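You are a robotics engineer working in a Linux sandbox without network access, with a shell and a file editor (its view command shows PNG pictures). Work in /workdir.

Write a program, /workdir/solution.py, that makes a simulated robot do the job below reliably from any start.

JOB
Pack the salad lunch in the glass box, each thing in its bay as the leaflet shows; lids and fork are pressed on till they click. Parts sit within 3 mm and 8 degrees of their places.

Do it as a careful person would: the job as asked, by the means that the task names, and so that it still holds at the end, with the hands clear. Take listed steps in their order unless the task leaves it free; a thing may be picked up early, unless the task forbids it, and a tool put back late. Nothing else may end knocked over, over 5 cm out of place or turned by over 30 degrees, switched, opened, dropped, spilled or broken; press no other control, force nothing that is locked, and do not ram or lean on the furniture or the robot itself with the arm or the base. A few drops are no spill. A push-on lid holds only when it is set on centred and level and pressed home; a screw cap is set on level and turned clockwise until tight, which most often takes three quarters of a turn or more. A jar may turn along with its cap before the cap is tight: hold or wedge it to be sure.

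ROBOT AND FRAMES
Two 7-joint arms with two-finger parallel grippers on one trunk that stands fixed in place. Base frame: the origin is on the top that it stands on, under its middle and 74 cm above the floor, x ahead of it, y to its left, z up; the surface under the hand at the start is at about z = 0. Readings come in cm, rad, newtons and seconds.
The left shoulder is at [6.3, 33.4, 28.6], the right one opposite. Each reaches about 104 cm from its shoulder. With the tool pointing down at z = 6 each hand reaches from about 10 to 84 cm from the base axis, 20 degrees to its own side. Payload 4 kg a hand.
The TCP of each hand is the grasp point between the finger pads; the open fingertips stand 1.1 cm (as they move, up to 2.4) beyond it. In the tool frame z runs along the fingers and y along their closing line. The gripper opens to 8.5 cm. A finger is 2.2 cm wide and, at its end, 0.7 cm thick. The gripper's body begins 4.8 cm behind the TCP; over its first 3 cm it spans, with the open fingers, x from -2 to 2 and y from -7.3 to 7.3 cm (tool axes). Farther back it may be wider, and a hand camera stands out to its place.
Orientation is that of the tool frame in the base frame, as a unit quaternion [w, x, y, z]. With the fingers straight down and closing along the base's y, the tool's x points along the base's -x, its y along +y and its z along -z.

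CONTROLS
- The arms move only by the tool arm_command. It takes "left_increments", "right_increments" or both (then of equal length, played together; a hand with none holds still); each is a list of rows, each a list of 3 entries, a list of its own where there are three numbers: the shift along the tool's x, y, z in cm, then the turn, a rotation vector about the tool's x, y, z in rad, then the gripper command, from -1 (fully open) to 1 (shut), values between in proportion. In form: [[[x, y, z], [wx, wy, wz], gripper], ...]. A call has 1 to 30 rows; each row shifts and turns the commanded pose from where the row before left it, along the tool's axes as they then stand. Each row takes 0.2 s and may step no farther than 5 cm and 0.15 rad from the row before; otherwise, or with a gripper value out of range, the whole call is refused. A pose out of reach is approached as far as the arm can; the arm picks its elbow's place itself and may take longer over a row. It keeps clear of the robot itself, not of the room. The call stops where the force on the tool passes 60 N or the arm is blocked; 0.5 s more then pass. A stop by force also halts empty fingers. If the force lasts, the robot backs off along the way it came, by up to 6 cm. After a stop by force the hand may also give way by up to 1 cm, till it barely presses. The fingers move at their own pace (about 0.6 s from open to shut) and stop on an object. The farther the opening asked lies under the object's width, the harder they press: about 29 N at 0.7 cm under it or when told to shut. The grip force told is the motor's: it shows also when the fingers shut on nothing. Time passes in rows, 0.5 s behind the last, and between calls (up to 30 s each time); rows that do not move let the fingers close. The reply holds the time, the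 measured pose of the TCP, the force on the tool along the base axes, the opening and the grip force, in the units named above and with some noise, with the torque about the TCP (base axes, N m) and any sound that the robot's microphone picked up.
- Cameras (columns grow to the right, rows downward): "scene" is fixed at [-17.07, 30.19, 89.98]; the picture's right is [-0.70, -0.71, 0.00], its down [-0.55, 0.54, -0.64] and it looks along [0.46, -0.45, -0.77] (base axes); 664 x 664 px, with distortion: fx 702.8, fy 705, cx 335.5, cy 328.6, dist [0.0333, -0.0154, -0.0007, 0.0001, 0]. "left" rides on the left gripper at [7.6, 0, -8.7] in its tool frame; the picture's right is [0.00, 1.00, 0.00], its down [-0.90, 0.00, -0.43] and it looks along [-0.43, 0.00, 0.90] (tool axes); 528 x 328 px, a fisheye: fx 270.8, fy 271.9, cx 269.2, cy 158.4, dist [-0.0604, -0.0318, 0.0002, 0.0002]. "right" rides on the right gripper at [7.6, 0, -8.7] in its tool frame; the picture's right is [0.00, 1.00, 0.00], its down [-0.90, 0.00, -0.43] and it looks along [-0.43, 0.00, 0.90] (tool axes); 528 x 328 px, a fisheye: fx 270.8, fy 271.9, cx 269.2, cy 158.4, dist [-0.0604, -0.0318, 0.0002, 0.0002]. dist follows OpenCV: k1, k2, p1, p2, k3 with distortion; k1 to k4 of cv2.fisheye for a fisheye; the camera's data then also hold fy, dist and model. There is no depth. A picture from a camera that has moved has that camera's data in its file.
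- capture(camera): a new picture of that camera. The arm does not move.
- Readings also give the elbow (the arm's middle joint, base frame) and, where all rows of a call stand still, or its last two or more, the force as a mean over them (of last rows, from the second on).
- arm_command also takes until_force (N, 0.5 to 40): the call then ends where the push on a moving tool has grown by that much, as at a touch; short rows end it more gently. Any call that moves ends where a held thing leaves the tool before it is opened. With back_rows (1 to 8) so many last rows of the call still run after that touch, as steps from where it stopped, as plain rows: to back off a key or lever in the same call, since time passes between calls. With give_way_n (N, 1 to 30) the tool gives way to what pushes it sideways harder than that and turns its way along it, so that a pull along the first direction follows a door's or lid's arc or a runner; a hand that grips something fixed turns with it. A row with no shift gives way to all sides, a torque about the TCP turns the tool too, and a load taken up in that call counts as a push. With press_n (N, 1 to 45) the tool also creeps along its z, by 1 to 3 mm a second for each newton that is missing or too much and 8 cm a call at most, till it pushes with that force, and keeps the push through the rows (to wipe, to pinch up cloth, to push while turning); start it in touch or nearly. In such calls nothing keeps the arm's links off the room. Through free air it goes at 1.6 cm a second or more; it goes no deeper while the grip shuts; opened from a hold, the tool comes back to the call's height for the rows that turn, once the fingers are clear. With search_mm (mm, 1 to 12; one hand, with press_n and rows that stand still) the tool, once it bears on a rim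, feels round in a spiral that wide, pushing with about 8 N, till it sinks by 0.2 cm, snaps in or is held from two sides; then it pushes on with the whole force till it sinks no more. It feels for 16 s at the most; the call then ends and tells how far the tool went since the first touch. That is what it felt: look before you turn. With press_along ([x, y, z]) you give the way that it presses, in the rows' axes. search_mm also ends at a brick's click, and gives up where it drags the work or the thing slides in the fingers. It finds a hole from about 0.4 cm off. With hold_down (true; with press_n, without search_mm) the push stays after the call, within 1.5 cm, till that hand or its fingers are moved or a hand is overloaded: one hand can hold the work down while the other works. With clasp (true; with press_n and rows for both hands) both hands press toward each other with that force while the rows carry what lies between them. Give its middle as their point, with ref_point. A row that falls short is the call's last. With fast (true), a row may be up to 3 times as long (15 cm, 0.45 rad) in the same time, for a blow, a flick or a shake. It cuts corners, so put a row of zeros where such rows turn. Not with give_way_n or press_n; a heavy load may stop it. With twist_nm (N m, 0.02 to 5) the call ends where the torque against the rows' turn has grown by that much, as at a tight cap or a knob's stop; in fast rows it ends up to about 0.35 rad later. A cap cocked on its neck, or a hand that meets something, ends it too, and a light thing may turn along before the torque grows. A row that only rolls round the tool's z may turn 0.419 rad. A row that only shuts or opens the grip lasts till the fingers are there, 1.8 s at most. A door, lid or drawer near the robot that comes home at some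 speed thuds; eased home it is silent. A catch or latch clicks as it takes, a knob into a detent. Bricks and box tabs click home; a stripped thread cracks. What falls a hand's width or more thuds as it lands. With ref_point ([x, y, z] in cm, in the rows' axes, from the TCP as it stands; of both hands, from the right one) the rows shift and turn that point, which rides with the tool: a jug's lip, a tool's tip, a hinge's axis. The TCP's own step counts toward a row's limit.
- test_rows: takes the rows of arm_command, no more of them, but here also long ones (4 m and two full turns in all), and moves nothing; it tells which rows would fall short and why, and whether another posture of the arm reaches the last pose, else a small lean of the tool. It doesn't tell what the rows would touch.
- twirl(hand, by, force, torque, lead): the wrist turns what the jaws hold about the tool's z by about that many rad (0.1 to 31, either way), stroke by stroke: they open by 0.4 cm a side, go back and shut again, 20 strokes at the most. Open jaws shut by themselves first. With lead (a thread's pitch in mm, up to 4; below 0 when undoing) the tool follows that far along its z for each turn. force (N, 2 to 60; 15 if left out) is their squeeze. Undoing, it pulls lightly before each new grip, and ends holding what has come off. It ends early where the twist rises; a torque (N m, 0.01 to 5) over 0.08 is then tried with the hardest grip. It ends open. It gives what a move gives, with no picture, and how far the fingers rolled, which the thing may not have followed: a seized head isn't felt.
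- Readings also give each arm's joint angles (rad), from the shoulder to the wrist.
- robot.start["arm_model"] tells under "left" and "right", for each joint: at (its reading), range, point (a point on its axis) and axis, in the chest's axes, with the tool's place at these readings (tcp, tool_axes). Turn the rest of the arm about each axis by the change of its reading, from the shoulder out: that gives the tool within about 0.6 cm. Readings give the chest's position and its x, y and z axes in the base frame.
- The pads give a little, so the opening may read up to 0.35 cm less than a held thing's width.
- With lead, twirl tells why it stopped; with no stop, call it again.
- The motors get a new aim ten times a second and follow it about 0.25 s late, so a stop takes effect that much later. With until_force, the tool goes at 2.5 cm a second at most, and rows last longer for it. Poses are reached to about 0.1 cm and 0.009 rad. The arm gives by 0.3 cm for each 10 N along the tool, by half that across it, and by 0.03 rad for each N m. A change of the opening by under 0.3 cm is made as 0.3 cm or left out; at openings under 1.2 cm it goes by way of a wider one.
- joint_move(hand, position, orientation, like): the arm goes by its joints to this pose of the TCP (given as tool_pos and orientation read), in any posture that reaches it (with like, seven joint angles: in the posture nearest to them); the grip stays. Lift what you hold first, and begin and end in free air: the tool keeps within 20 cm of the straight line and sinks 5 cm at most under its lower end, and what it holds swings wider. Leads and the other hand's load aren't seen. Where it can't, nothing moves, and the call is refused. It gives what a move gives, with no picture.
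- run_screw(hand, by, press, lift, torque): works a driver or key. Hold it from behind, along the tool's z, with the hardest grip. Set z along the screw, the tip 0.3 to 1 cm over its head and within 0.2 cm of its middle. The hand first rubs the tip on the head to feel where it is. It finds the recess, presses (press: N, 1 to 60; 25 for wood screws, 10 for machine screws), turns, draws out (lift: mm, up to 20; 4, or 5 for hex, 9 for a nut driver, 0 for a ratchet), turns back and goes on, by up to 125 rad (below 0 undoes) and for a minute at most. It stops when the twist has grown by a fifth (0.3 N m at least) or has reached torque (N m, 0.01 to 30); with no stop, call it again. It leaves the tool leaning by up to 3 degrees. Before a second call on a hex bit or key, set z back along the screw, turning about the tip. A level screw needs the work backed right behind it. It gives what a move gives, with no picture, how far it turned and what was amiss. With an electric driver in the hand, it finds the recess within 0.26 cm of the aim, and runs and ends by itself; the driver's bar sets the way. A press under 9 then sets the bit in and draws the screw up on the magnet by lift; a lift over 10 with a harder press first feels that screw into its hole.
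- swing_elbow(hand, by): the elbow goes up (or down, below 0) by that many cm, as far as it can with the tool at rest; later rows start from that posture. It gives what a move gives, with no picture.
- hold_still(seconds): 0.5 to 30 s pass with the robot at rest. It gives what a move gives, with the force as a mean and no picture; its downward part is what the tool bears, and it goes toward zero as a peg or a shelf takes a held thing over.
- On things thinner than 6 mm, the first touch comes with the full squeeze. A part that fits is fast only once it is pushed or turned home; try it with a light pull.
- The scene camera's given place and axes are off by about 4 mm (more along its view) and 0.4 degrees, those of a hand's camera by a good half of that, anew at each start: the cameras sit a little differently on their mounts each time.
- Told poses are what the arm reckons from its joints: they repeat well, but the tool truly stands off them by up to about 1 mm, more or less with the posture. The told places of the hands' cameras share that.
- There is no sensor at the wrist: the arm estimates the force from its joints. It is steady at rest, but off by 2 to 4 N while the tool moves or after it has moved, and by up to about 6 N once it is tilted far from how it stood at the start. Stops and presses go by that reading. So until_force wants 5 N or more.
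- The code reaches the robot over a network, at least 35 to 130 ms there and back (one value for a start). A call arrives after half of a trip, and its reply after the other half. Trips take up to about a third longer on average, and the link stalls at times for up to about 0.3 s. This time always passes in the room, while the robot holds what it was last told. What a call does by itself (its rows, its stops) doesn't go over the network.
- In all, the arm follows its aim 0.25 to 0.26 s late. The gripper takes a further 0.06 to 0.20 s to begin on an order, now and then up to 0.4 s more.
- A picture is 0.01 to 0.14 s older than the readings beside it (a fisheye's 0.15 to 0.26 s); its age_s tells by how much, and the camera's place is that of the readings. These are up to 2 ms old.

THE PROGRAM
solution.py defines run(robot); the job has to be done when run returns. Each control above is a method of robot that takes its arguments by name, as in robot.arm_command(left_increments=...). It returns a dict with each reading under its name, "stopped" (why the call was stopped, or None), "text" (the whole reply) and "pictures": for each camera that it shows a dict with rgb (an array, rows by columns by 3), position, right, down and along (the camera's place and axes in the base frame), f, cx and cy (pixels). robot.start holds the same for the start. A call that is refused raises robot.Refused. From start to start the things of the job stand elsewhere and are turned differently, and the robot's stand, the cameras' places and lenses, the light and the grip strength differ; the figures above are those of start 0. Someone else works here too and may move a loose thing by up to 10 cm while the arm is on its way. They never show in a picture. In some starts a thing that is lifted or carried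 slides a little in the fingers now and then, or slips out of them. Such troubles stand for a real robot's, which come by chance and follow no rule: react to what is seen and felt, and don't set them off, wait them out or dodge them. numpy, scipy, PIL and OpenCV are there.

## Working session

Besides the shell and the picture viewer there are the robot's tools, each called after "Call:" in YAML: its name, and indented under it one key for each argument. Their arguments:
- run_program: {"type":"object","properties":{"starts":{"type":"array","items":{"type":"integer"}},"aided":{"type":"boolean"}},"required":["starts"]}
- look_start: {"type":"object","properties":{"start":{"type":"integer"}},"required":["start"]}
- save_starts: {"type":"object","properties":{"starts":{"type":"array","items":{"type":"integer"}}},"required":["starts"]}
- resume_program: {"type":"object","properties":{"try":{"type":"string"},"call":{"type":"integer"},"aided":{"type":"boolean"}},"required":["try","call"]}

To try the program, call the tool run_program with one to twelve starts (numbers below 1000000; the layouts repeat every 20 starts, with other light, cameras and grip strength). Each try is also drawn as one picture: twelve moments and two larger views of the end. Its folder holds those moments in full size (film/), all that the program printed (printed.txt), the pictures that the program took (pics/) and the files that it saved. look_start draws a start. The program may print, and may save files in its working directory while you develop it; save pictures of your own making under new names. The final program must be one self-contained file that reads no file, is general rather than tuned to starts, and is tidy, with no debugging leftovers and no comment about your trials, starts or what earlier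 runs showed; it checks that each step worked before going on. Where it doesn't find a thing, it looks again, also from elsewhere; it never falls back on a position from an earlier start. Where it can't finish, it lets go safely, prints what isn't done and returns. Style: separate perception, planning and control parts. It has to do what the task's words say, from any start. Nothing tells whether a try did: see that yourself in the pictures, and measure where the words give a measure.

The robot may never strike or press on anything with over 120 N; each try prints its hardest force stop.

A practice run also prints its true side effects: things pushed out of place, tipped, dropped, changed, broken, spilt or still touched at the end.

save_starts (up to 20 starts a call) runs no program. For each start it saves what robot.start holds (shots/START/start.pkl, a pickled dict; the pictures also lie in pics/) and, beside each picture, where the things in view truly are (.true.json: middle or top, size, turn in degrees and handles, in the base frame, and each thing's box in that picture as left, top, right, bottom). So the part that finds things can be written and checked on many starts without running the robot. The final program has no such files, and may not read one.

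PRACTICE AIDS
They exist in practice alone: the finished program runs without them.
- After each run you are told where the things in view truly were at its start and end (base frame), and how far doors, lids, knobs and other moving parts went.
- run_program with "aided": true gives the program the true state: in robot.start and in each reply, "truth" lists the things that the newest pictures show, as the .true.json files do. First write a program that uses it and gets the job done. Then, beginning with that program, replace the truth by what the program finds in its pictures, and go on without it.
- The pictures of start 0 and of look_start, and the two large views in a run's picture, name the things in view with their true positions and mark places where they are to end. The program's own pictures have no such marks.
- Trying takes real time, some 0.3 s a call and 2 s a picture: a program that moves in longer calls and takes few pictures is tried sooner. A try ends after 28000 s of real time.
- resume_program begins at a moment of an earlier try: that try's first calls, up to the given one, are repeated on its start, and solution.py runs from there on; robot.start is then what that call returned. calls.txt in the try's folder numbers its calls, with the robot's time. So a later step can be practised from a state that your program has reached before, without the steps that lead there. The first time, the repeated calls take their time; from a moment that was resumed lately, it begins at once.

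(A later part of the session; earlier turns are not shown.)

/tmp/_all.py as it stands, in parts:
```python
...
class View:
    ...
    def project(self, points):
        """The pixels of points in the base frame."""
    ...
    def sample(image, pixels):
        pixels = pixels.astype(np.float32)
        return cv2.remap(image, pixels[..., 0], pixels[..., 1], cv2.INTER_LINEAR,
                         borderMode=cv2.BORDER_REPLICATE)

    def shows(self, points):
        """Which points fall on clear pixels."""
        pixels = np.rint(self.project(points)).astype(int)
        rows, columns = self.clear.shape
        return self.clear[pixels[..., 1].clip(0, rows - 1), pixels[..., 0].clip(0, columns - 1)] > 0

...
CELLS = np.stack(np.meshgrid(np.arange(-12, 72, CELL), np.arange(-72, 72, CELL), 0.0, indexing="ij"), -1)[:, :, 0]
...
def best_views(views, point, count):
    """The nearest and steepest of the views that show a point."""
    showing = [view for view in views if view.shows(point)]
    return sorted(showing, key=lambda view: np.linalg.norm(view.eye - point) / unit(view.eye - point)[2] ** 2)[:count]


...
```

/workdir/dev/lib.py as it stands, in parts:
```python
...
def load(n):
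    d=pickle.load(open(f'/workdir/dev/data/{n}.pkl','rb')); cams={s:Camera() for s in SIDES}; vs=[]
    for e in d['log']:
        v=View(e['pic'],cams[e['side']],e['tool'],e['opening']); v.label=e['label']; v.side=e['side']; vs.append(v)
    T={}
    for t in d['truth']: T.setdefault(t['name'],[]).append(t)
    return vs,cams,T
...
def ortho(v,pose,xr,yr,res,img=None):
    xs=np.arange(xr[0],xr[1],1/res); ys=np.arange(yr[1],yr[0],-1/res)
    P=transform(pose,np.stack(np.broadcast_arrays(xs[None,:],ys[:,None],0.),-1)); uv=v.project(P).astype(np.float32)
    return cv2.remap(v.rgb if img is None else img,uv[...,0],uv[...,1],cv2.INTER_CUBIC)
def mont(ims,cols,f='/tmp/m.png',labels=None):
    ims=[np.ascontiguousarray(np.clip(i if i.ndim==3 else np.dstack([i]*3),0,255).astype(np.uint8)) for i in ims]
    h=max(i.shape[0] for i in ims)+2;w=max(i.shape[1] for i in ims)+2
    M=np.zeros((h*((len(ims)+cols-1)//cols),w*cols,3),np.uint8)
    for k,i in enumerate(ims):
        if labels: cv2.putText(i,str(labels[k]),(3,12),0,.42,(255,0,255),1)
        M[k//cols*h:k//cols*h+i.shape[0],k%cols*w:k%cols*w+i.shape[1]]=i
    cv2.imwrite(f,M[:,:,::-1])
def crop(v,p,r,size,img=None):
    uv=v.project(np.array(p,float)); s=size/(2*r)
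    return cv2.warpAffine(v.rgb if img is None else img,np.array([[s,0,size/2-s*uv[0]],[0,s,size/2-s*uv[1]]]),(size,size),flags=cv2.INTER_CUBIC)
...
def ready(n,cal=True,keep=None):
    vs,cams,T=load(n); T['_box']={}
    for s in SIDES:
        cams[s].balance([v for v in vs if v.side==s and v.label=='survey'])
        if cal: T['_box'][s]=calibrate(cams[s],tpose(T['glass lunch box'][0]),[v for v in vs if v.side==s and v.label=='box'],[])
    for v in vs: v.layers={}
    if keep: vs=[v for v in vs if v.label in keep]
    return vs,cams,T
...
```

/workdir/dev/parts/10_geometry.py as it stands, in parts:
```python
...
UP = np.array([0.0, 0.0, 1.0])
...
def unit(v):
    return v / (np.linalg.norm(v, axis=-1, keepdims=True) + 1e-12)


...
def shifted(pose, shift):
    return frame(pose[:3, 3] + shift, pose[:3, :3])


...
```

```bash
cd /workdir; cat dev/parts/41_paths.py dev/parts/60_hand.py dev/lib.py dev/collect.py dev/t9.py
```

```text
def postures(side, tool):
    """The postures that reach a tool pose, the easiest first."""
    found = (solve_posture(side, tool, swivel) for swivel in SWIVELS)
    return sorted((posture for posture in found if posture), key=lambda posture: posture.strain)


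def arm_solids(side, joints):
    """An arm as an obstacle for the other one."""
    tool, posture = posture_at(side, joints)
    middles = np.vstack([arm_balls(side, posture)[1::2], transform(tool, [(0, 0, -20), (0, 0, -8)])])
    return [Solid(frame(middle), (12, 12, 12), 6) for middle in middles]


def hand_gap(tool, solids):
    return gap(transform(tool, HAND_BALLS[:, :3]), HAND_BALLS[:, 3], solids)


def arm_gap(side, posture, solids):
    return gap(arm_balls(side, posture)[3:], ARM_RADIUS, solids)


def stands_clear(side, tool, posture, fingers, solids, margin):
    """Whether arm, hand and the given points of the tool frame keep the margin from the solids."""
    return (gap(transform(tool, fingers), 0.0, solids) > margin and hand_gap(tool, solids) > margin
            and arm_gap(side, posture, solids) > margin)


def swings_clear(side, start, end, fingers, solids):
    """Whether a move by the joints from one posture to another stays clear of the solids."""
    steps = max(3, int(abs(end - start).max() / 0.12))
    for share in np.linspace(0, 1, steps + 1)[1:-1]:
        tool, posture = posture_at(side, start + share * (end - start))
        if not stands_clear(side, tool, posture, fingers, solids, SWING_MARGIN):
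            return False
    return True


def route(side, start, stop, fingers, solids):
    """The stops of a clear way from the joint angles at the start to a last stop, or None."""
    if swings_clear(side, start, stop.posture.joints, fingers, solids):
        return [stop]
    first = posture_at(side, start)[0]
    for rise in (6, 14):
        over = [shifted(tool, UP * rise) for tool in (first, stop.tool)]
        middle = frame((32, 14 * OUTWARD[side], 18 + rise), tool_axes(math.pi))
        for tools in ([over[0]], [over[1]], over, [middle], [over[0], middle, over[1]]):
            found = [postures(side, tool) for tool in tools]
            if not all(found):
                continue
            stops = [Stop(tool, ways[0]) for tool, ways in zip(tools, found)] + [stop]
            joints = [start] + [each.posture.joints for each in stops]
            if all(swings_clear(side, a, b, fingers, solids) for a, b in zip(joints, joints[1:])):
                return stops
    return None


def viewing_pose(target, azimuth, slant, distance):
    """The tool pose at which the hand's camera sees the target in the clear part of its picture."""
    axes = tool_axes(azimuth, slant - 17 * DEG)
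    camera = target - distance * tool_axes(azimuth, slant)[:, 2]
    return frame(camera - axes @ CAMERA_MOUNT[:3, 3], axes)


def viewpoints(side, target, distance, solids, slants=(24, 34, 14)):
    """For each azimuth from which the hand can look at the target, a stop from which it does."""
    fingers, found = finger_points(FULLY_OPEN), {}
    for azimuth, slant in itertools.product(np.arange(-180, 180, 20) * DEG, slants):
        tool = viewing_pose(target, azimuth, slant * DEG, distance)
        for posture in postures(side, tool)[:2]:
            if azimuth not in found and posture.strain < 0.8 and stands_clear(
                    side, tool, posture, fingers, solids, SWING_MARGIN + 0.5):
                found[azimuth] = Stop(tool, posture)
    return found


# =============================================================================================
# Control
# =============================================================================================

class Trouble(Exception):
    """A step did not go as planned; the hand stands still and may try something else."""


class Hand:
    """One arm with its gripper and camera. It keeps track of the pose that it was last told."""

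    def __init__(self, robot, side):
        self.robot, self.side = robot, side
        self.read(robot.start)
        self.aim, self.grip = self.pose, -1.0
        self.camera = Camera()

    def read(self, reply):
        w, x, y, z = reply[f"{self.side}_orientation"]
        self.pose = frame(reply[f"{self.side}_tool_pos"], Rotation.from_quat([x, y, z, w]).as_matrix())
        self.joints = np.array(reply[f"{self.side}_joint angles"])
        self.force = np.array(reply[f"{self.side}_force"])
        self.opening = reply[f"{self.side}_opening"]
        self.squeeze = reply[f"{self.side}_gripper_force"]
        self.text = reply["text"]
        return reply

    def look(self):
        """A picture from the hand's camera, once the arm has come to rest."""
        self.read(self.robot.hold_still(seconds=0.5))
        reply = self.robot.capture(camera=self.side)
        return View(reply["pictures"][self.side], self.camera, self.pose, self.opening)

    def play(self, rows, **options):
        try:
            return self.read(self.robot.arm_command(**{f"{self.side}_increments": rows}, **options))
        except self.robot.Refused as refusal:
            raise Trouble(f"a move was refused: {refusal}") from refusal

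    def jump(self, stop):
        """Go to a stop by the joints."""
        x, y, z, w = Rotation.from_matrix(stop.tool[:3, :3]).as_quat()
        try:
            reply = self.read(self.robot.joint_move(
                hand=self.side, position=stop.tool[:3, 3].tolist(), orientation=[w, x, y, z],
                like=stop.posture.joints.tolist()))
        except self.robot.Refused as refusal:
            raise Trouble(f"a move was refused: {refusal}") from refusal
        self.aim = self.pose if reply["stopped"] else stop.tool
        if reply["stopped"]:
            raise Trouble(f"the arm stopped: {reply['stopped']}")

    def slide(self, target, step=3.0, until_force=None):
        """Go straight to a pose. Returns False if a touch ended the move before."""
        shift, turn = target[:3, 3] - self.aim[:3, 3], difference(self.aim, target)[3:]
        count = max(math.ceil(np.linalg.norm(shift) / step), math.ceil(np.linalg.norm(turn) / 0.12), 1)
        count = min(count, 30)
        rows = [[(shift @ self.aim[:3, :3] @ rotation(turn * row / count) / count).tolist(),
                 (turn / count).tolist(), self.grip] for row in range(count)]
        reply = self.play(rows, **({"until_force": until_force} if until_force else {}))
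        short = "out of reach" in self.text
        self.aim = self.pose if short or reply["stopped"] else target
        if short:
            raise Trouble("the arm fell short of its aim")
        if reply["stopped"] and (not until_force or "left the tool" in self.text):
            raise Trouble(f"the arm stopped: {reply['stopped']}")
        return not reply["stopped"]

    def set_opening(self, width):
        self.grip = float(np.clip(1 - 2 * width / FULLY_OPEN, -1, 1))
        self.play([[[0, 0, 0], [0, 0, 0], self.grip]] * 2)
import glob, pickle, sys, os, time
_src=''.join(open(f).read() for f in sorted(glob.glob('/workdir/dev/parts/[0-9]*.py')))
open('/tmp/_all.py','w').write(_src)
exec(compile(_src,'/tmp/_all.py','exec'))
np.set_printoptions(precision=3,suppress=True,linewidth=200)
def load(n):
    d=pickle.load(open(f'/workdir/dev/data/{n}.pkl','rb')); cams={s:Camera() for s in SIDES}; vs=[]
    for e in d['log']:
        v=View(e['pic'],cams[e['side']],e['tool'],e['opening']); v.label=e['label']; v.side=e['side']; vs.append(v)
    T={}
    for t in d['truth']: T.setdefault(t['name'],[]).append(t)
    return vs,cams,T
def tpose(t):
    c=t['centre']; return level(c[0],c[1],c[2]-t['size'][2]/2,t['yaw']*DEG)
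def ortho(v,pose,xr,yr,res,img=None):
    xs=np.arange(xr[0],xr[1],1/res); ys=np.arange(yr[1],yr[0],-1/res)
    P=transform(pose,np.stack(np.broadcast_arrays(xs[None,:],ys[:,None],0.),-1)); uv=v.project(P).astype(np.float32)
    return cv2.remap(v.rgb if img is None else img,uv[...,0],uv[...,1],cv2.INTER_CUBIC)
def mont(ims,cols,f='/tmp/m.png',labels=None):
    ims=[np.ascontiguousarray(np.clip(i if i.ndim==3 else np.dstack([i]*3),0,255).astype(np.uint8)) for i in ims]
    h=max(i.shape[0] for i in ims)+2;w=max(i.shape[1] for i in ims)+2
    M=np.zeros((h*((len(ims)+cols-1)//cols),w*cols,3),np.uint8)
    for k,i in enumerate(ims):
        if labels: cv2.putText(i,str(labels[k]),(3,12),0,.42,(255,0,255),1)
        M[k//cols*h:k//cols*h+i.shape[0],k%cols*w:k%cols*w+i.shape[1]]=i
    cv2.imwrite(f,M[:,:,::-1])
def crop(v,p,r,size,img=None):
    uv=v.project(np.array(p,float)); s=size/(2*r)
    return cv2.warpAffine(v.rgb if img is None else img,np.array([[s,0,size/2-s*uv[0]],[0,s,size/2-s*uv[1]]]),(size,size),flags=cv2.INTER_CUBIC)
KIND={'glass lunch box':BOX,'long divider':LONG_DIVIDER,'short divider':SHORT_DIVIDER,'lettuce chunk':LETTUCE,'boiled egg half':EGG,'dressing pot':DRESSING,'bacon pot':BACON,'pot lid':POT_LID,'lunch box lid':BOX_LID,'travel fork':FORK}
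def ready(n,cal=True,keep=None):
    vs,cams,T=load(n); T['_box']={}
    for s in SIDES:
        cams[s].balance([v for v in vs if v.side==s and v.label=='survey'])
        if cal: T['_box'][s]=calibrate(cams[s],tpose(T['glass lunch box'][0]),[v for v in vs if v.side==s and v.label=='box'],[])
    for v in vs: v.layers={}
    if keep: vs=[v for v in vs if v.label in keep]
    return vs,cams,T
def tcovers(T,me):
    return [Cover(s.placed(tpose(t)),KIND[k].patches[0].material) for k in KIND if k!='glass lunch box' for t in T[k] if t is not me for s in KIND[k].solids]
def draw(v,kind,pose,r=None,size=240,covers=(),gain=1):
    mid=transform(pose,kind.middle); uv=v.project(mid)
    if r is None: r=1.25*abs(v.project(transform(pose,kind.hull))-uv).max()
    im=np.clip(crop(v,mid,r,size)*float(gain),0,255).astype(np.uint8); s=size/(2*r)
    for p in kind.patches:
        e=find_edges(p,pose,v,covers,2)
        if e is None: continue
        for q,o,w in zip(v.project(e.points),e.offsets,e.strengths):
            x,y=((q-uv)*s+size/2).round().astype(int); g=w*math.exp(-(o/1.1)**2)
            cv2.circle(im,(x,y),1,(0,0,255) if g>.5 else (255,0,0),-1)
    return im


class Camera: pass
class View:
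    def __init__(s,pic,cam,pose,opening): s.pic=pic
import pickle
def run(robot):
    hands={s:Hand(robot,s) for s in SIDES}
    log=[]; truth={}
    def note(rep):
        for t in rep.get('truth') or []: truth[(t['name'],tuple(t['centre']))]=t
    note(robot.start)
    def shot(h,label):
        h.read(robot.hold_still(seconds=0.5)); rep=robot.capture(camera=h.side); note(rep)
        log.append(dict(label=label,side=h.side,pic=rep['pictures'][h.side],tool=h.pose,opening=h.opening,truth=rep.get('truth')))
    for s,h in hands.items():
        log.append(dict(label='start',side=s,pic=robot.start['pictures'][s],tool=h.pose,opening=h.opening,truth=robot.start['truth']))
    lf=[t for t in truth.values() if t['name']=='lunch leaflet'][0]
    lp=level(lf['centre'][0],lf['centre'][1],0,lf['yaw']*DEG)
    leaf=[Solid(lp@frame((0,-2.3+0.5,13.3),rotation([-29*DEG,0,0])),(43,1,31))]
    def solids(side):
        o='left' if side=='right' else 'right'
        return TABLE+MAST+list(COLUMNS.values())+leaf+[block(100,140,0,7,x=25)]*0+arm_solids(o,hands[o].joints)+[Solid(level(*t['centre'],t['yaw']*DEG),t['size']) for t in truth.values() if t['name']!='lunch leaflet']
    def go(h,stop):
        r=route(h.side,h.joints,stop,finger_points(8.5),solids(h.side))
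        if r is None: print('no route'); return False
        try:
            for st in r:
                t0=h.text; h.jump(st)
                d=abs(h.joints-st.posture.joints).max()
                if d>0.4: print('dq',np.round(h.joints-st.posture.joints,2))
        except Trouble as e:
            print('trouble',str(e)[:200]); return False
        if len(r)>1: print('via',len(r))
        return True
    def stop_at(side,tool): return Stop(tool,postures(side,tool)[0])
    def park(h): go(h,stop_at(h.side,frame((16,63*OUTWARD[h.side],30),tool_axes(-110*DEG*OUTWARD[h.side]))))
    order=sorted(SIDES,key=lambda s:-hands[s].pose[1,3]*OUTWARD[s])
    park(hands[order[0]])
    for s in order[::-1]:
        h=hands[s]
        for x in (44,29,14):
            axes=tool_axes(math.pi,-12*DEG)
            tool=frame(np.array([x,22*OUTWARD[s],50])-axes@CAMERA_MOUNT[:3,3],axes)
            if go(h,stop_at(s,tool)): shot(h,'survey')
        box=[t for t in truth.values() if t['name']=='glass lunch box'][0]
        tg=np.array(box['centre'])*[1,1,0.5]
        vp=viewpoints(s,tg,27,solids(s))
        az=sorted(vp,key=lambda a:vp[a].posture.joints[6])
        print(s,'box azimuths',len(az))
        for k in np.linspace(0,len(az)-1,5).round().astype(int):
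            if go(h,vp[az[k]]): shot(h,'box')
        names={'left':['long divider','short divider','lettuce chunk','boiled egg half','travel fork'],'right':['dressing pot','bacon pot','pot lid','lunch box lid']}[s]
        first=True
        for t in list(truth.values()):
            if t['name'] not in names: continue
            if t['name']=='short divider':
                if not first: continue
                first=False
            big=t['name'] in('lunch box lid','travel fork')
            vp=viewpoints(s,np.array(t['centre']),26 if big else 22,solids(s))
            if len(vp)<2: print('no views',t['name'],t['centre']); continue
            cost=lambda a:vp[a].posture.strain+0.2*abs(vp[a].posture.joints-h.joints).max()
            a=min(vp,key=cost)
            if go(h,vp[a]): shot(h,t['name'])
            b=min(vp,key=lambda b:cost(b)+3*max(0,1.5-abs(wrapped(a-b))))
            if go(h,vp[b]): shot(h,t['name'])
        if s=='left':
            tg=transform(lp,[(0,-2.3,13.3)])[0]
            for yaw in (0.45,-0.45,0.8):
                tool=viewing_pose(tg,yaw,55*DEG,30); ps=postures(s,tool)
                if ps and stands_clear(s,tool,ps[0],finger_points(8.5),solids(s),2.5) and go(h,Stop(tool,ps[0])): shot(h,'leaflet'); break
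        park(h)
    pickle.dump(dict(log=log,truth=list(truth.values())),open('data.pkl','wb'))
    print('pictures',len(log),'time',hands['left'].text.split('\n')[0])
from lib import *
ORDER=[('lunch leaflet',LEAFLET),('lunch box lid',BOX_LID),('glass lunch box',BOX),('prep board',BOARDS[0]),('prep board',BOARDS[1])]+[(k,KIND[k]) for k in ['long divider','short divider','short divider','lettuce chunk','pot lid','pot lid','travel fork','bacon pot','boiled egg half','dressing pot']]
for n in map(int,sys.argv[1:]):
    vs,cams,T=ready(n,False); V=[v for v in vs if v.label in('survey','start')]
    covers=[Cover(s,None) for s in MAST+list(COLUMNS.values())]; out=[]; t0=time.time()
    for name,kind in ORDER:
        f=search(kind,V,covers,lambda x,y:(0,) if kind in (BOX,LEAFLET,*BOARDS) else (0,1.2),8 if kind is DRESSING else 4)
        if f is None: out.append(f'**{kind.name} LOST'); continue
        mid=transform(f.pose,kind.middle+([0,2.3,-.2] if kind is LEAFLET else 0))
        if name not in T: continue
        t=min(T[name],key=lambda t:np.linalg.norm(mid-t['centre'])); e=np.linalg.norm((mid-t['centre'])[:2])
        dy=wrapped(yaw_of(f.pose)-t['yaw']*DEG,2*math.pi if kind is FORK else math.pi)/DEG*(kind.period>0); dt=tilt_of(f.pose)/DEG-t['tilt']
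        bad=e>.8 or abs(dy)>10 or abs(dt)>10
        out.append(f"{'**' if bad else ''}{kind.name[:5]} {f.score:.2f}"+(f' e{e:.1f} y{dy:.0f} t{dt:.0f}' if bad else ''))
        if kind is BOX: covers+=[Cover(block(20,13.4,0,.7).placed(f.pose),'green')]
        elif kind not in BOARDS: covers+=[Cover(s.placed(f.pose),kind.material) for s in kind.solids]
    print(n,f'{time.time()-t0:.0f}s',' | '.join(out))
```

View /workdir/start0/pics/000_scene.png

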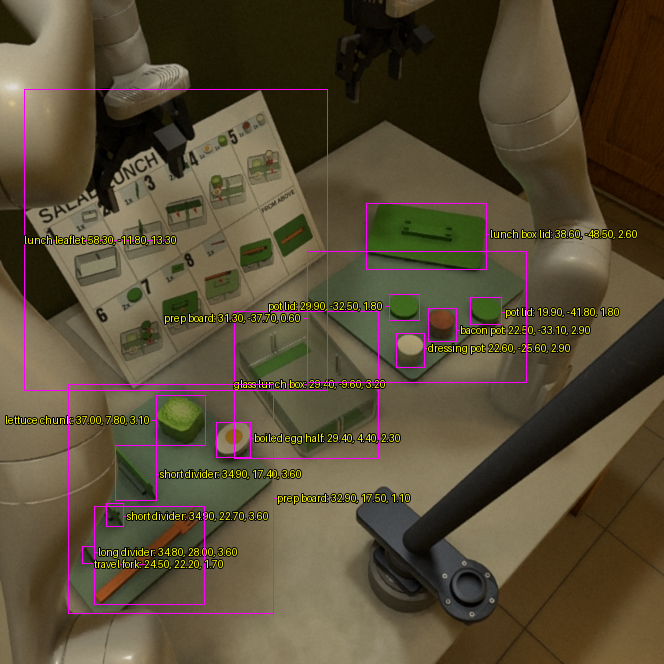

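```bash
cd /workdir/dev; export OMP_NUM_THREADS=1; cat > /tmp/a.py <<'E'
import sys; sys.path.insert(0,'/workdir/dev')
from lib import *
vs,cams,T=ready(11,False)
mont([v.rgb for v in vs if v.label=='survey'],3)
for k in T:
    if k[0]!='_':
        for t in T[k]: print(k,t['centre'],t['size'],t['yaw'],t['tilt'])
E
python3 /tmp/a.py
```

```text
glass lunch box [32.8, 11.0, 3.2] [20.0, 13.4, 6.3] 13.0 0
long divider [33.9, 48.5, 3.6] [12.3, 1.1, 4.8] 0.0 0
short divider [33.9, 43.2, 3.6] [9.2, 0.3, 4.8] 0.0 0
short divider [33.9, 37.9, 3.6] [9.2, 0.3, 4.8] 0.0 0
lettuce chunk [45.1, 31.7, 2.7] [5.5, 5.0, 3.8] 164.0 17
boiled egg half [29.9, 32.2, 2.3] [5.5, 4.3, 2.2] 163.0 0
dressing pot [23.1, -6.0, 2.9] [4.3, 4.3, 3.4] -90.0 0
bacon pot [33.1, 0.4, 2.1] [4.3, 4.3, 3.4] -27.0 86
pot lid [15.4, -20.5, 0.6] [5.0, 5.0, 1.1] 102.0 0
pot lid [23.1, -29.6, 1.8] [5.0, 5.0, 1.1] -90.0 0
lunch box lid [43.5, -23.1, 2.6] [20.4, 13.8, 2.7] -158.0 0
travel fork [22.8, 47.5, 1.7] [16.0, 2.2, 0.9] -78.0 0
lunch leaflet [60.0, 11.6, 13.3] [42.0, 19.3, 26.5] -89.0 0
prep board [31.9, 38.0, 1.1] [28.0, 23.0, 2.2] -90.0 0
prep board [31.9, -18.0, 0.6] [30.0, 25.0, 1.2] -90.0 0
```

View /tmp/m.png

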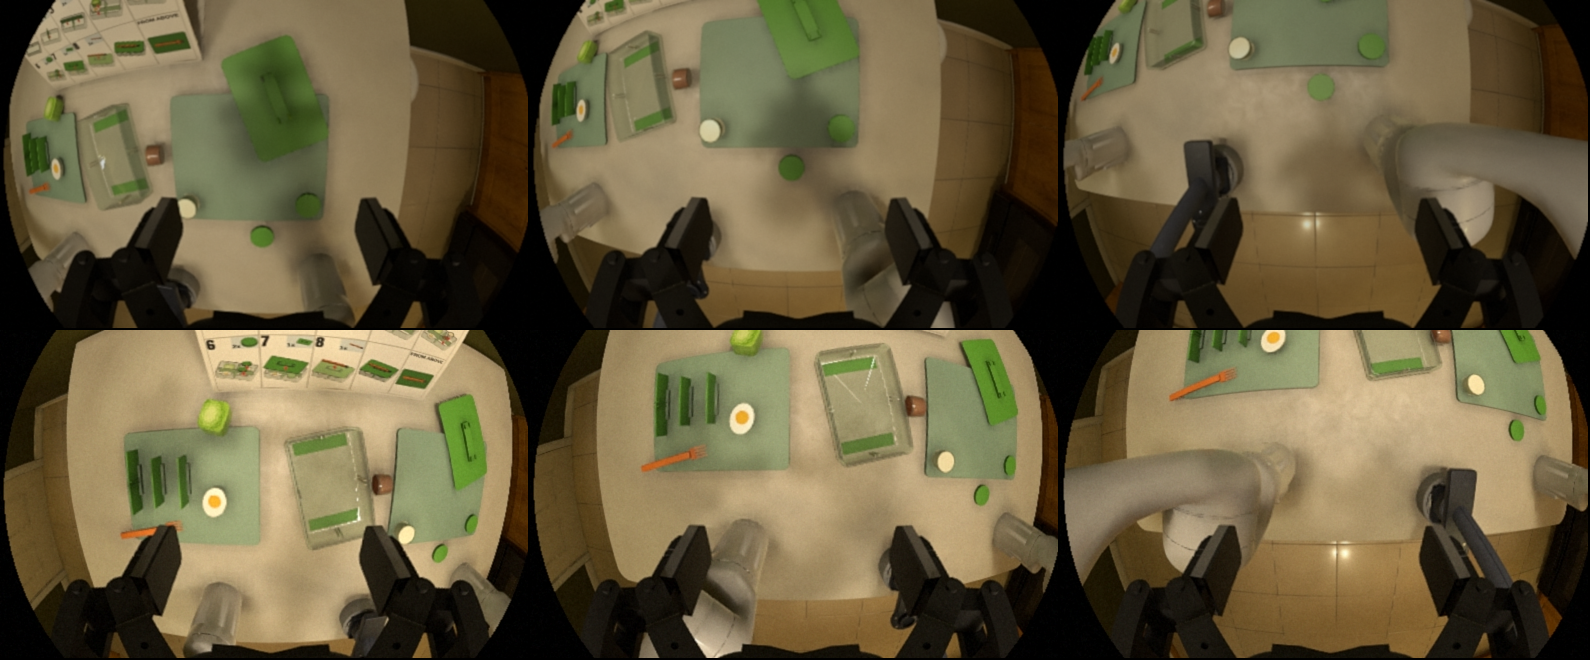

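```bash
cd /workdir/dev; export OMP_NUM_THREADS=1; cat > /tmp/a.py <<'E'
import pickle
for n in range(20):
    d=pickle.load(open(f'/workdir/dev/data/{n}.pkl','rb')); T={}
    for t in d['truth']: T.setdefault(t['name'],[]).append(t)
    b=T['glass lunch box'][0]; l=T.get('lunch leaflet',[None])[0]
    print(n,'box',b['centre'][:2],b['yaw'],'leaf',l['centre'][:2],l['yaw'],'boards',[(t['centre'][:2],t['yaw']) for t in T['prep board']],'div',T['long divider'][0]['centre'][:2],T['long divider'][0]['yaw'])
E
python3 /tmp/a.py; cat /workdir/dev/t6.py; ls /workdir/runs
```

```text
0 box [29.4, -9.6] 170.0 leaf [58.3, -11.8] -89.0 boards [([31.3, -37.7], -91.0), ([32.9, 17.5], -89.0)] div [34.8, 28.0] 1.0
1 box [28.2, -1.8] -170.0 leaf [60.5, 2.5] -89.0 boards [([31.9, -28.0], -90.0), ([33.5, 28.8], -98.0)] div [37.0, 38.9] -8.0
2 box [28.9, 10.5] -90.0 leaf [59.0, 13.9] -93.0 boards [([32.4, 38.5], -88.0), ([32.9, -18.0], -93.0)] div [33.9, 49.1] 2.0
3 box [28.4, 4.7] -162.0 leaf [54.4, 4.9] -90.0 boards [([26.9, -23.0], -90.0), ([27.3, 36.1], -98.0)] div [30.6, 46.3] -8.0
4 box [23.2, 6.8] -166.0 leaf [59.6, 7.0] -87.0 boards [([31.9, -23.0], -90.0), ([33.2, 33.5], -81.0)] div [33.5, 44.1] 9.0
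5 box [29.5, 5.1] -180.0 leaf [54.0, 2.8] -89.0 boards [([26.9, -23.0], -90.0), ([28.2, 30.5], -98.0)] div [31.7, 40.6] -8.0
6 box [27.1, -0.2] -93.0 leaf [58.8, -3.1] -90.0 boards [([31.9, -28.0], -90.0), ([33.9, 29.2], -95.0)] div [36.8, 39.5] -5.0
7 box [29.1, -9.4] 9.0 leaf [58.5, -5.4] -86.0 boards [([31.9, -38.0], -90.0), ([31.9, 18.0], -90.0)] div [33.9, 28.5] 0.0
8 box [23.5, 13.3] -10.0 leaf [58.5, 8.3] -90.0 boards [([31.9, 38.0], -90.0), ([32.1, -17.8], -93.0)] div [33.9, 48.5] 0.0
9 box [29.4, -8.2] -171.0 leaf [59.4, -2.1] -91.0 boards [([31.9, -38.0], -90.0), ([32.1, 18.4], -92.0)] div [34.4, 28.8] -2.0
10 box [32.4, 0.4] 7.0 leaf [59.2, 4.0] -93.0 boards [([31.9, -28.0], -90.0), ([31.9, 28.0], -90.0)] div [33.9, 38.5] 0.0
11 box [32.8, 11.0] 13.0 leaf [60.0, 11.6] -89.0 boards [([31.9, 38.0], -90.0), ([31.9, -18.0], -90.0)] div [33.9, 48.5] 0.0
12 box [22.8, 12.9] -178.0 leaf [60.0, 12.7] -90.0 boards [([32.4, 37.3], -92.0), ([31.5, -18.1], -90.0)] div [34.8, 47.7] -2.0
13 box [26.0, -4.4] 0.0 leaf [54.2, 2.4] -89.0 boards [([26.7, -28.9], -89.0), ([28.2, 30.0], -79.0)] div [28.2, 40.7] 11.0
14 box [30.4, 4.5] 1.0 leaf [53.4, 7.6] -88.0 boards [([26.9, -23.0], -90.0), ([26.9, 33.0], -90.0)] div [28.9, 43.5] 0.0
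15 box [29.0, 11.1] -98.0 leaf [57.7, 17.6] -85.0 boards [([31.9, -18.0], -90.0), ([31.8, 39.0], -93.0)] div [34.4, 49.4] -3.0
16 box [23.9, 3.2] 9.0 leaf [53.2, 12.2] -92.0 boards [([26.9, -23.0], -90.0), ([26.3, 32.9], -98.0)] div [29.9, 43.0] -8.0
17 box [27.7, 9.9] -86.0 leaf [58.9, 9.7] -92.0 boards [([31.9, -18.0], -90.0), ([32.8, 39.2], -100.0)] div [36.7, 49.2] -10.0
18 box [25.3, 4.9] -142.0 leaf [60.5, 12.2] -90.0 boards [([31.9, -23.0], -90.0), ([31.9, 33.0], -90.0)] div [33.9, 43.5] 0.0
19 box [26.8, 2.2] 179.0 leaf [58.1, 16.8] -88.0 boards [([31.9, -23.0], -90.0), ([31.9, 33.0], -90.0)] div [33.9, 43.5] 0.0
from lib import *
D=[ready(n,keep=list(KIND)[1:]) for n in range(20)]
FREE=np.r_[1,1,1,.3,.3,.3]
def cases(name,tilted=False):
    for n,(vs,cams,T) in enumerate(D):
        V=[v for v in vs if v.label==name]
        for k in range(0,len(V),2):
            pair=V[k:k+2]; t=min(T[name],key=lambda t:sum(np.linalg.norm(v.project(np.array(t['centre']))-[269,118]) for v in pair))
            if bool(t['tilt']>0)==tilted: yield n,pair,t,tcovers(T,t)
def report(name,ims=None,kind=None):
    kind=kind or KIND[name]; E=[]
    for n,pair,t,cov in cases(name):
        tp=tpose(t); f=fit(kind,tp,pair,covers_near(cov,kind,tp,pair),FREE)
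        E.append(np.r_[transform(f.pose,kind.middle)-t['centre'],tilt_of(f.pose)/DEG,wrapped(yaw_of(f.pose)-yaw_of(tp))/DEG*(kind.period>0),f.score])
        if ims is not None and n in(3,12): ims+= [draw(v,kind,f.pose,covers=cov) for v in pair]
    for vs,_,_ in D:
        for v in vs: v.layers={}
    E=np.array(E); print(f'{name:16s} mean',E.mean(0).round(2),'sd',E.std(0).round(2),'max',abs(E).max(0).round(2),'min score',E[:,5].min().round(2))
if __name__=='__main__':
    ims=[]
    for name in list(KIND)[1:]: report(name,ims)
    mont(ims,7)
002_start1
003_start0
004_start0
005_start0
006_start0
007_start0
008_start0
009_start0
010_start0
011_start0
011_start14
012_start0
012_start14
013_start1
013_start10
013_start11
013_start12
013_start2
013_start3
013_start4
013_start5
013_start6
013_start7
013_start8
013_start9
014_start13
014_start15
014_start16
014_start17
014_start18
014_start19
```

```bash
cd /workdir/dev; export OMP_NUM_THREADS=1; cat > /tmp/a.py <<'E'
import sys; sys.path.insert(0,'/workdir/dev')
from lib import *
Z=[0.15,0.7,3.5,6.3]; acc={z:[] for z in Z}
for n in range(20):
    vs,cams,T=ready(n,True,keep=['box'])
    for v in vs:
        p=T['_box'][v.side].pose
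        for z in Z:
            im=ortho(v,shifted(p,UP*z),(-12,12.02),(-8.52,8.5),20,img=((v.smooth+5)/v.camera.white))
            m=ortho(v,shifted(p,UP*z),(-12,12.02),(-8.52,8.5),20,img=v.clear.astype(np.float32))>.9
            im=im/np.median(im[m])*150; im[~m]=np.nan; acc[z].append(im.astype(np.float16))
ims=[]
for z in Z:
    A=np.nanmean(np.array(acc[z],np.float32),0); ims+=[A,128+4*(A-A[::-1,::-1])]
mont(ims,4)
E
python3 /tmp/a.py
```

```text
(no output)
```

View /tmp/m.png

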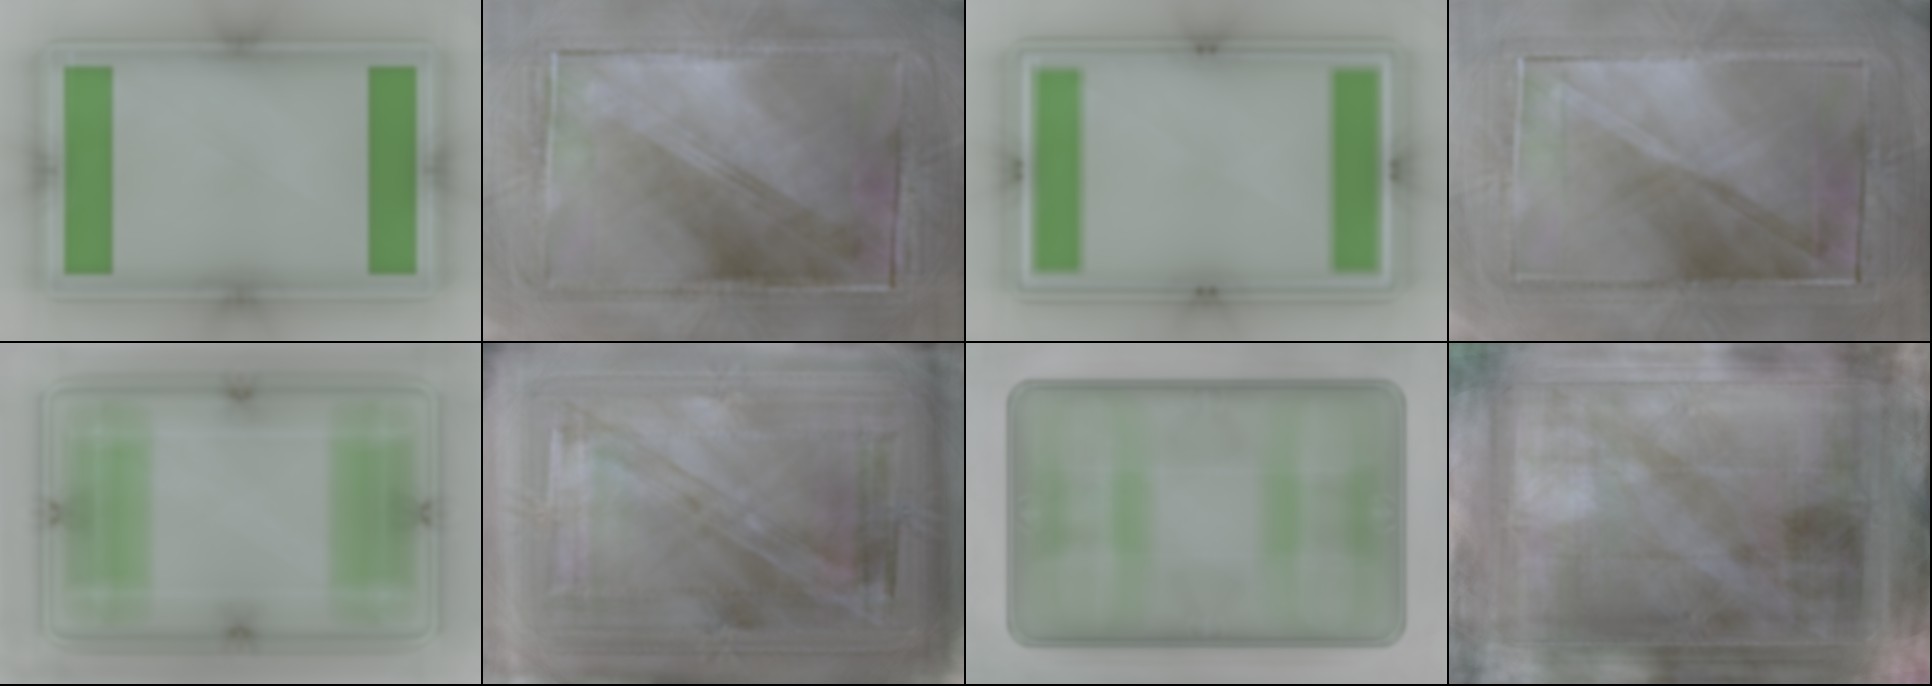

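```bash
cd /workdir/dev; export OMP_NUM_THREADS=1; cat > /tmp/a.py <<'E'
import sys; sys.path.insert(0,'/workdir/dev')
from lib import *
ims=[];lab=[]
for n in range(20):
    vs,cams,T=ready(n,False,keep=['survey'])
    t=T['dressing pot'][0]; c=np.array(t['centre'])
    for v in best_views(vs,c,2):
        ims.append(crop(v,c,36,108)); lab.append(n)
ims2=[]
for n in (0,4,10,13,16):
    vs,cams,T=ready(n,False,keep=['survey'])
    tot=0;w=0
    for v in vs:
        s=v.shows(CELLS)*unit(v.eye-CELLS)[...,2]**12
        tot=tot+s[...,None]*v.sample(v.smooth/v.camera.white,v.project(CELLS)); w=w+s[...,None]
    ims2.append((tot/(w+1e-9))[::-1,::-1])
mont(ims,14,'/tmp/m1.png',labels=lab); mont(ims2,5,'/tmp/m2.png')
a,b=cv2.imread('/tmp/m1.png'),cv2.imread('/tmp/m2.png'); W=max(a.shape[1],b.shape[1])
cv2.imwrite('/tmp/m.png',np.vstack([np.pad(x,((0,0),(0,W-x.shape[1]),(0,0))) for x in (a,b)]))
E
python3 /tmp/a.py
```

```text
(no output)
```

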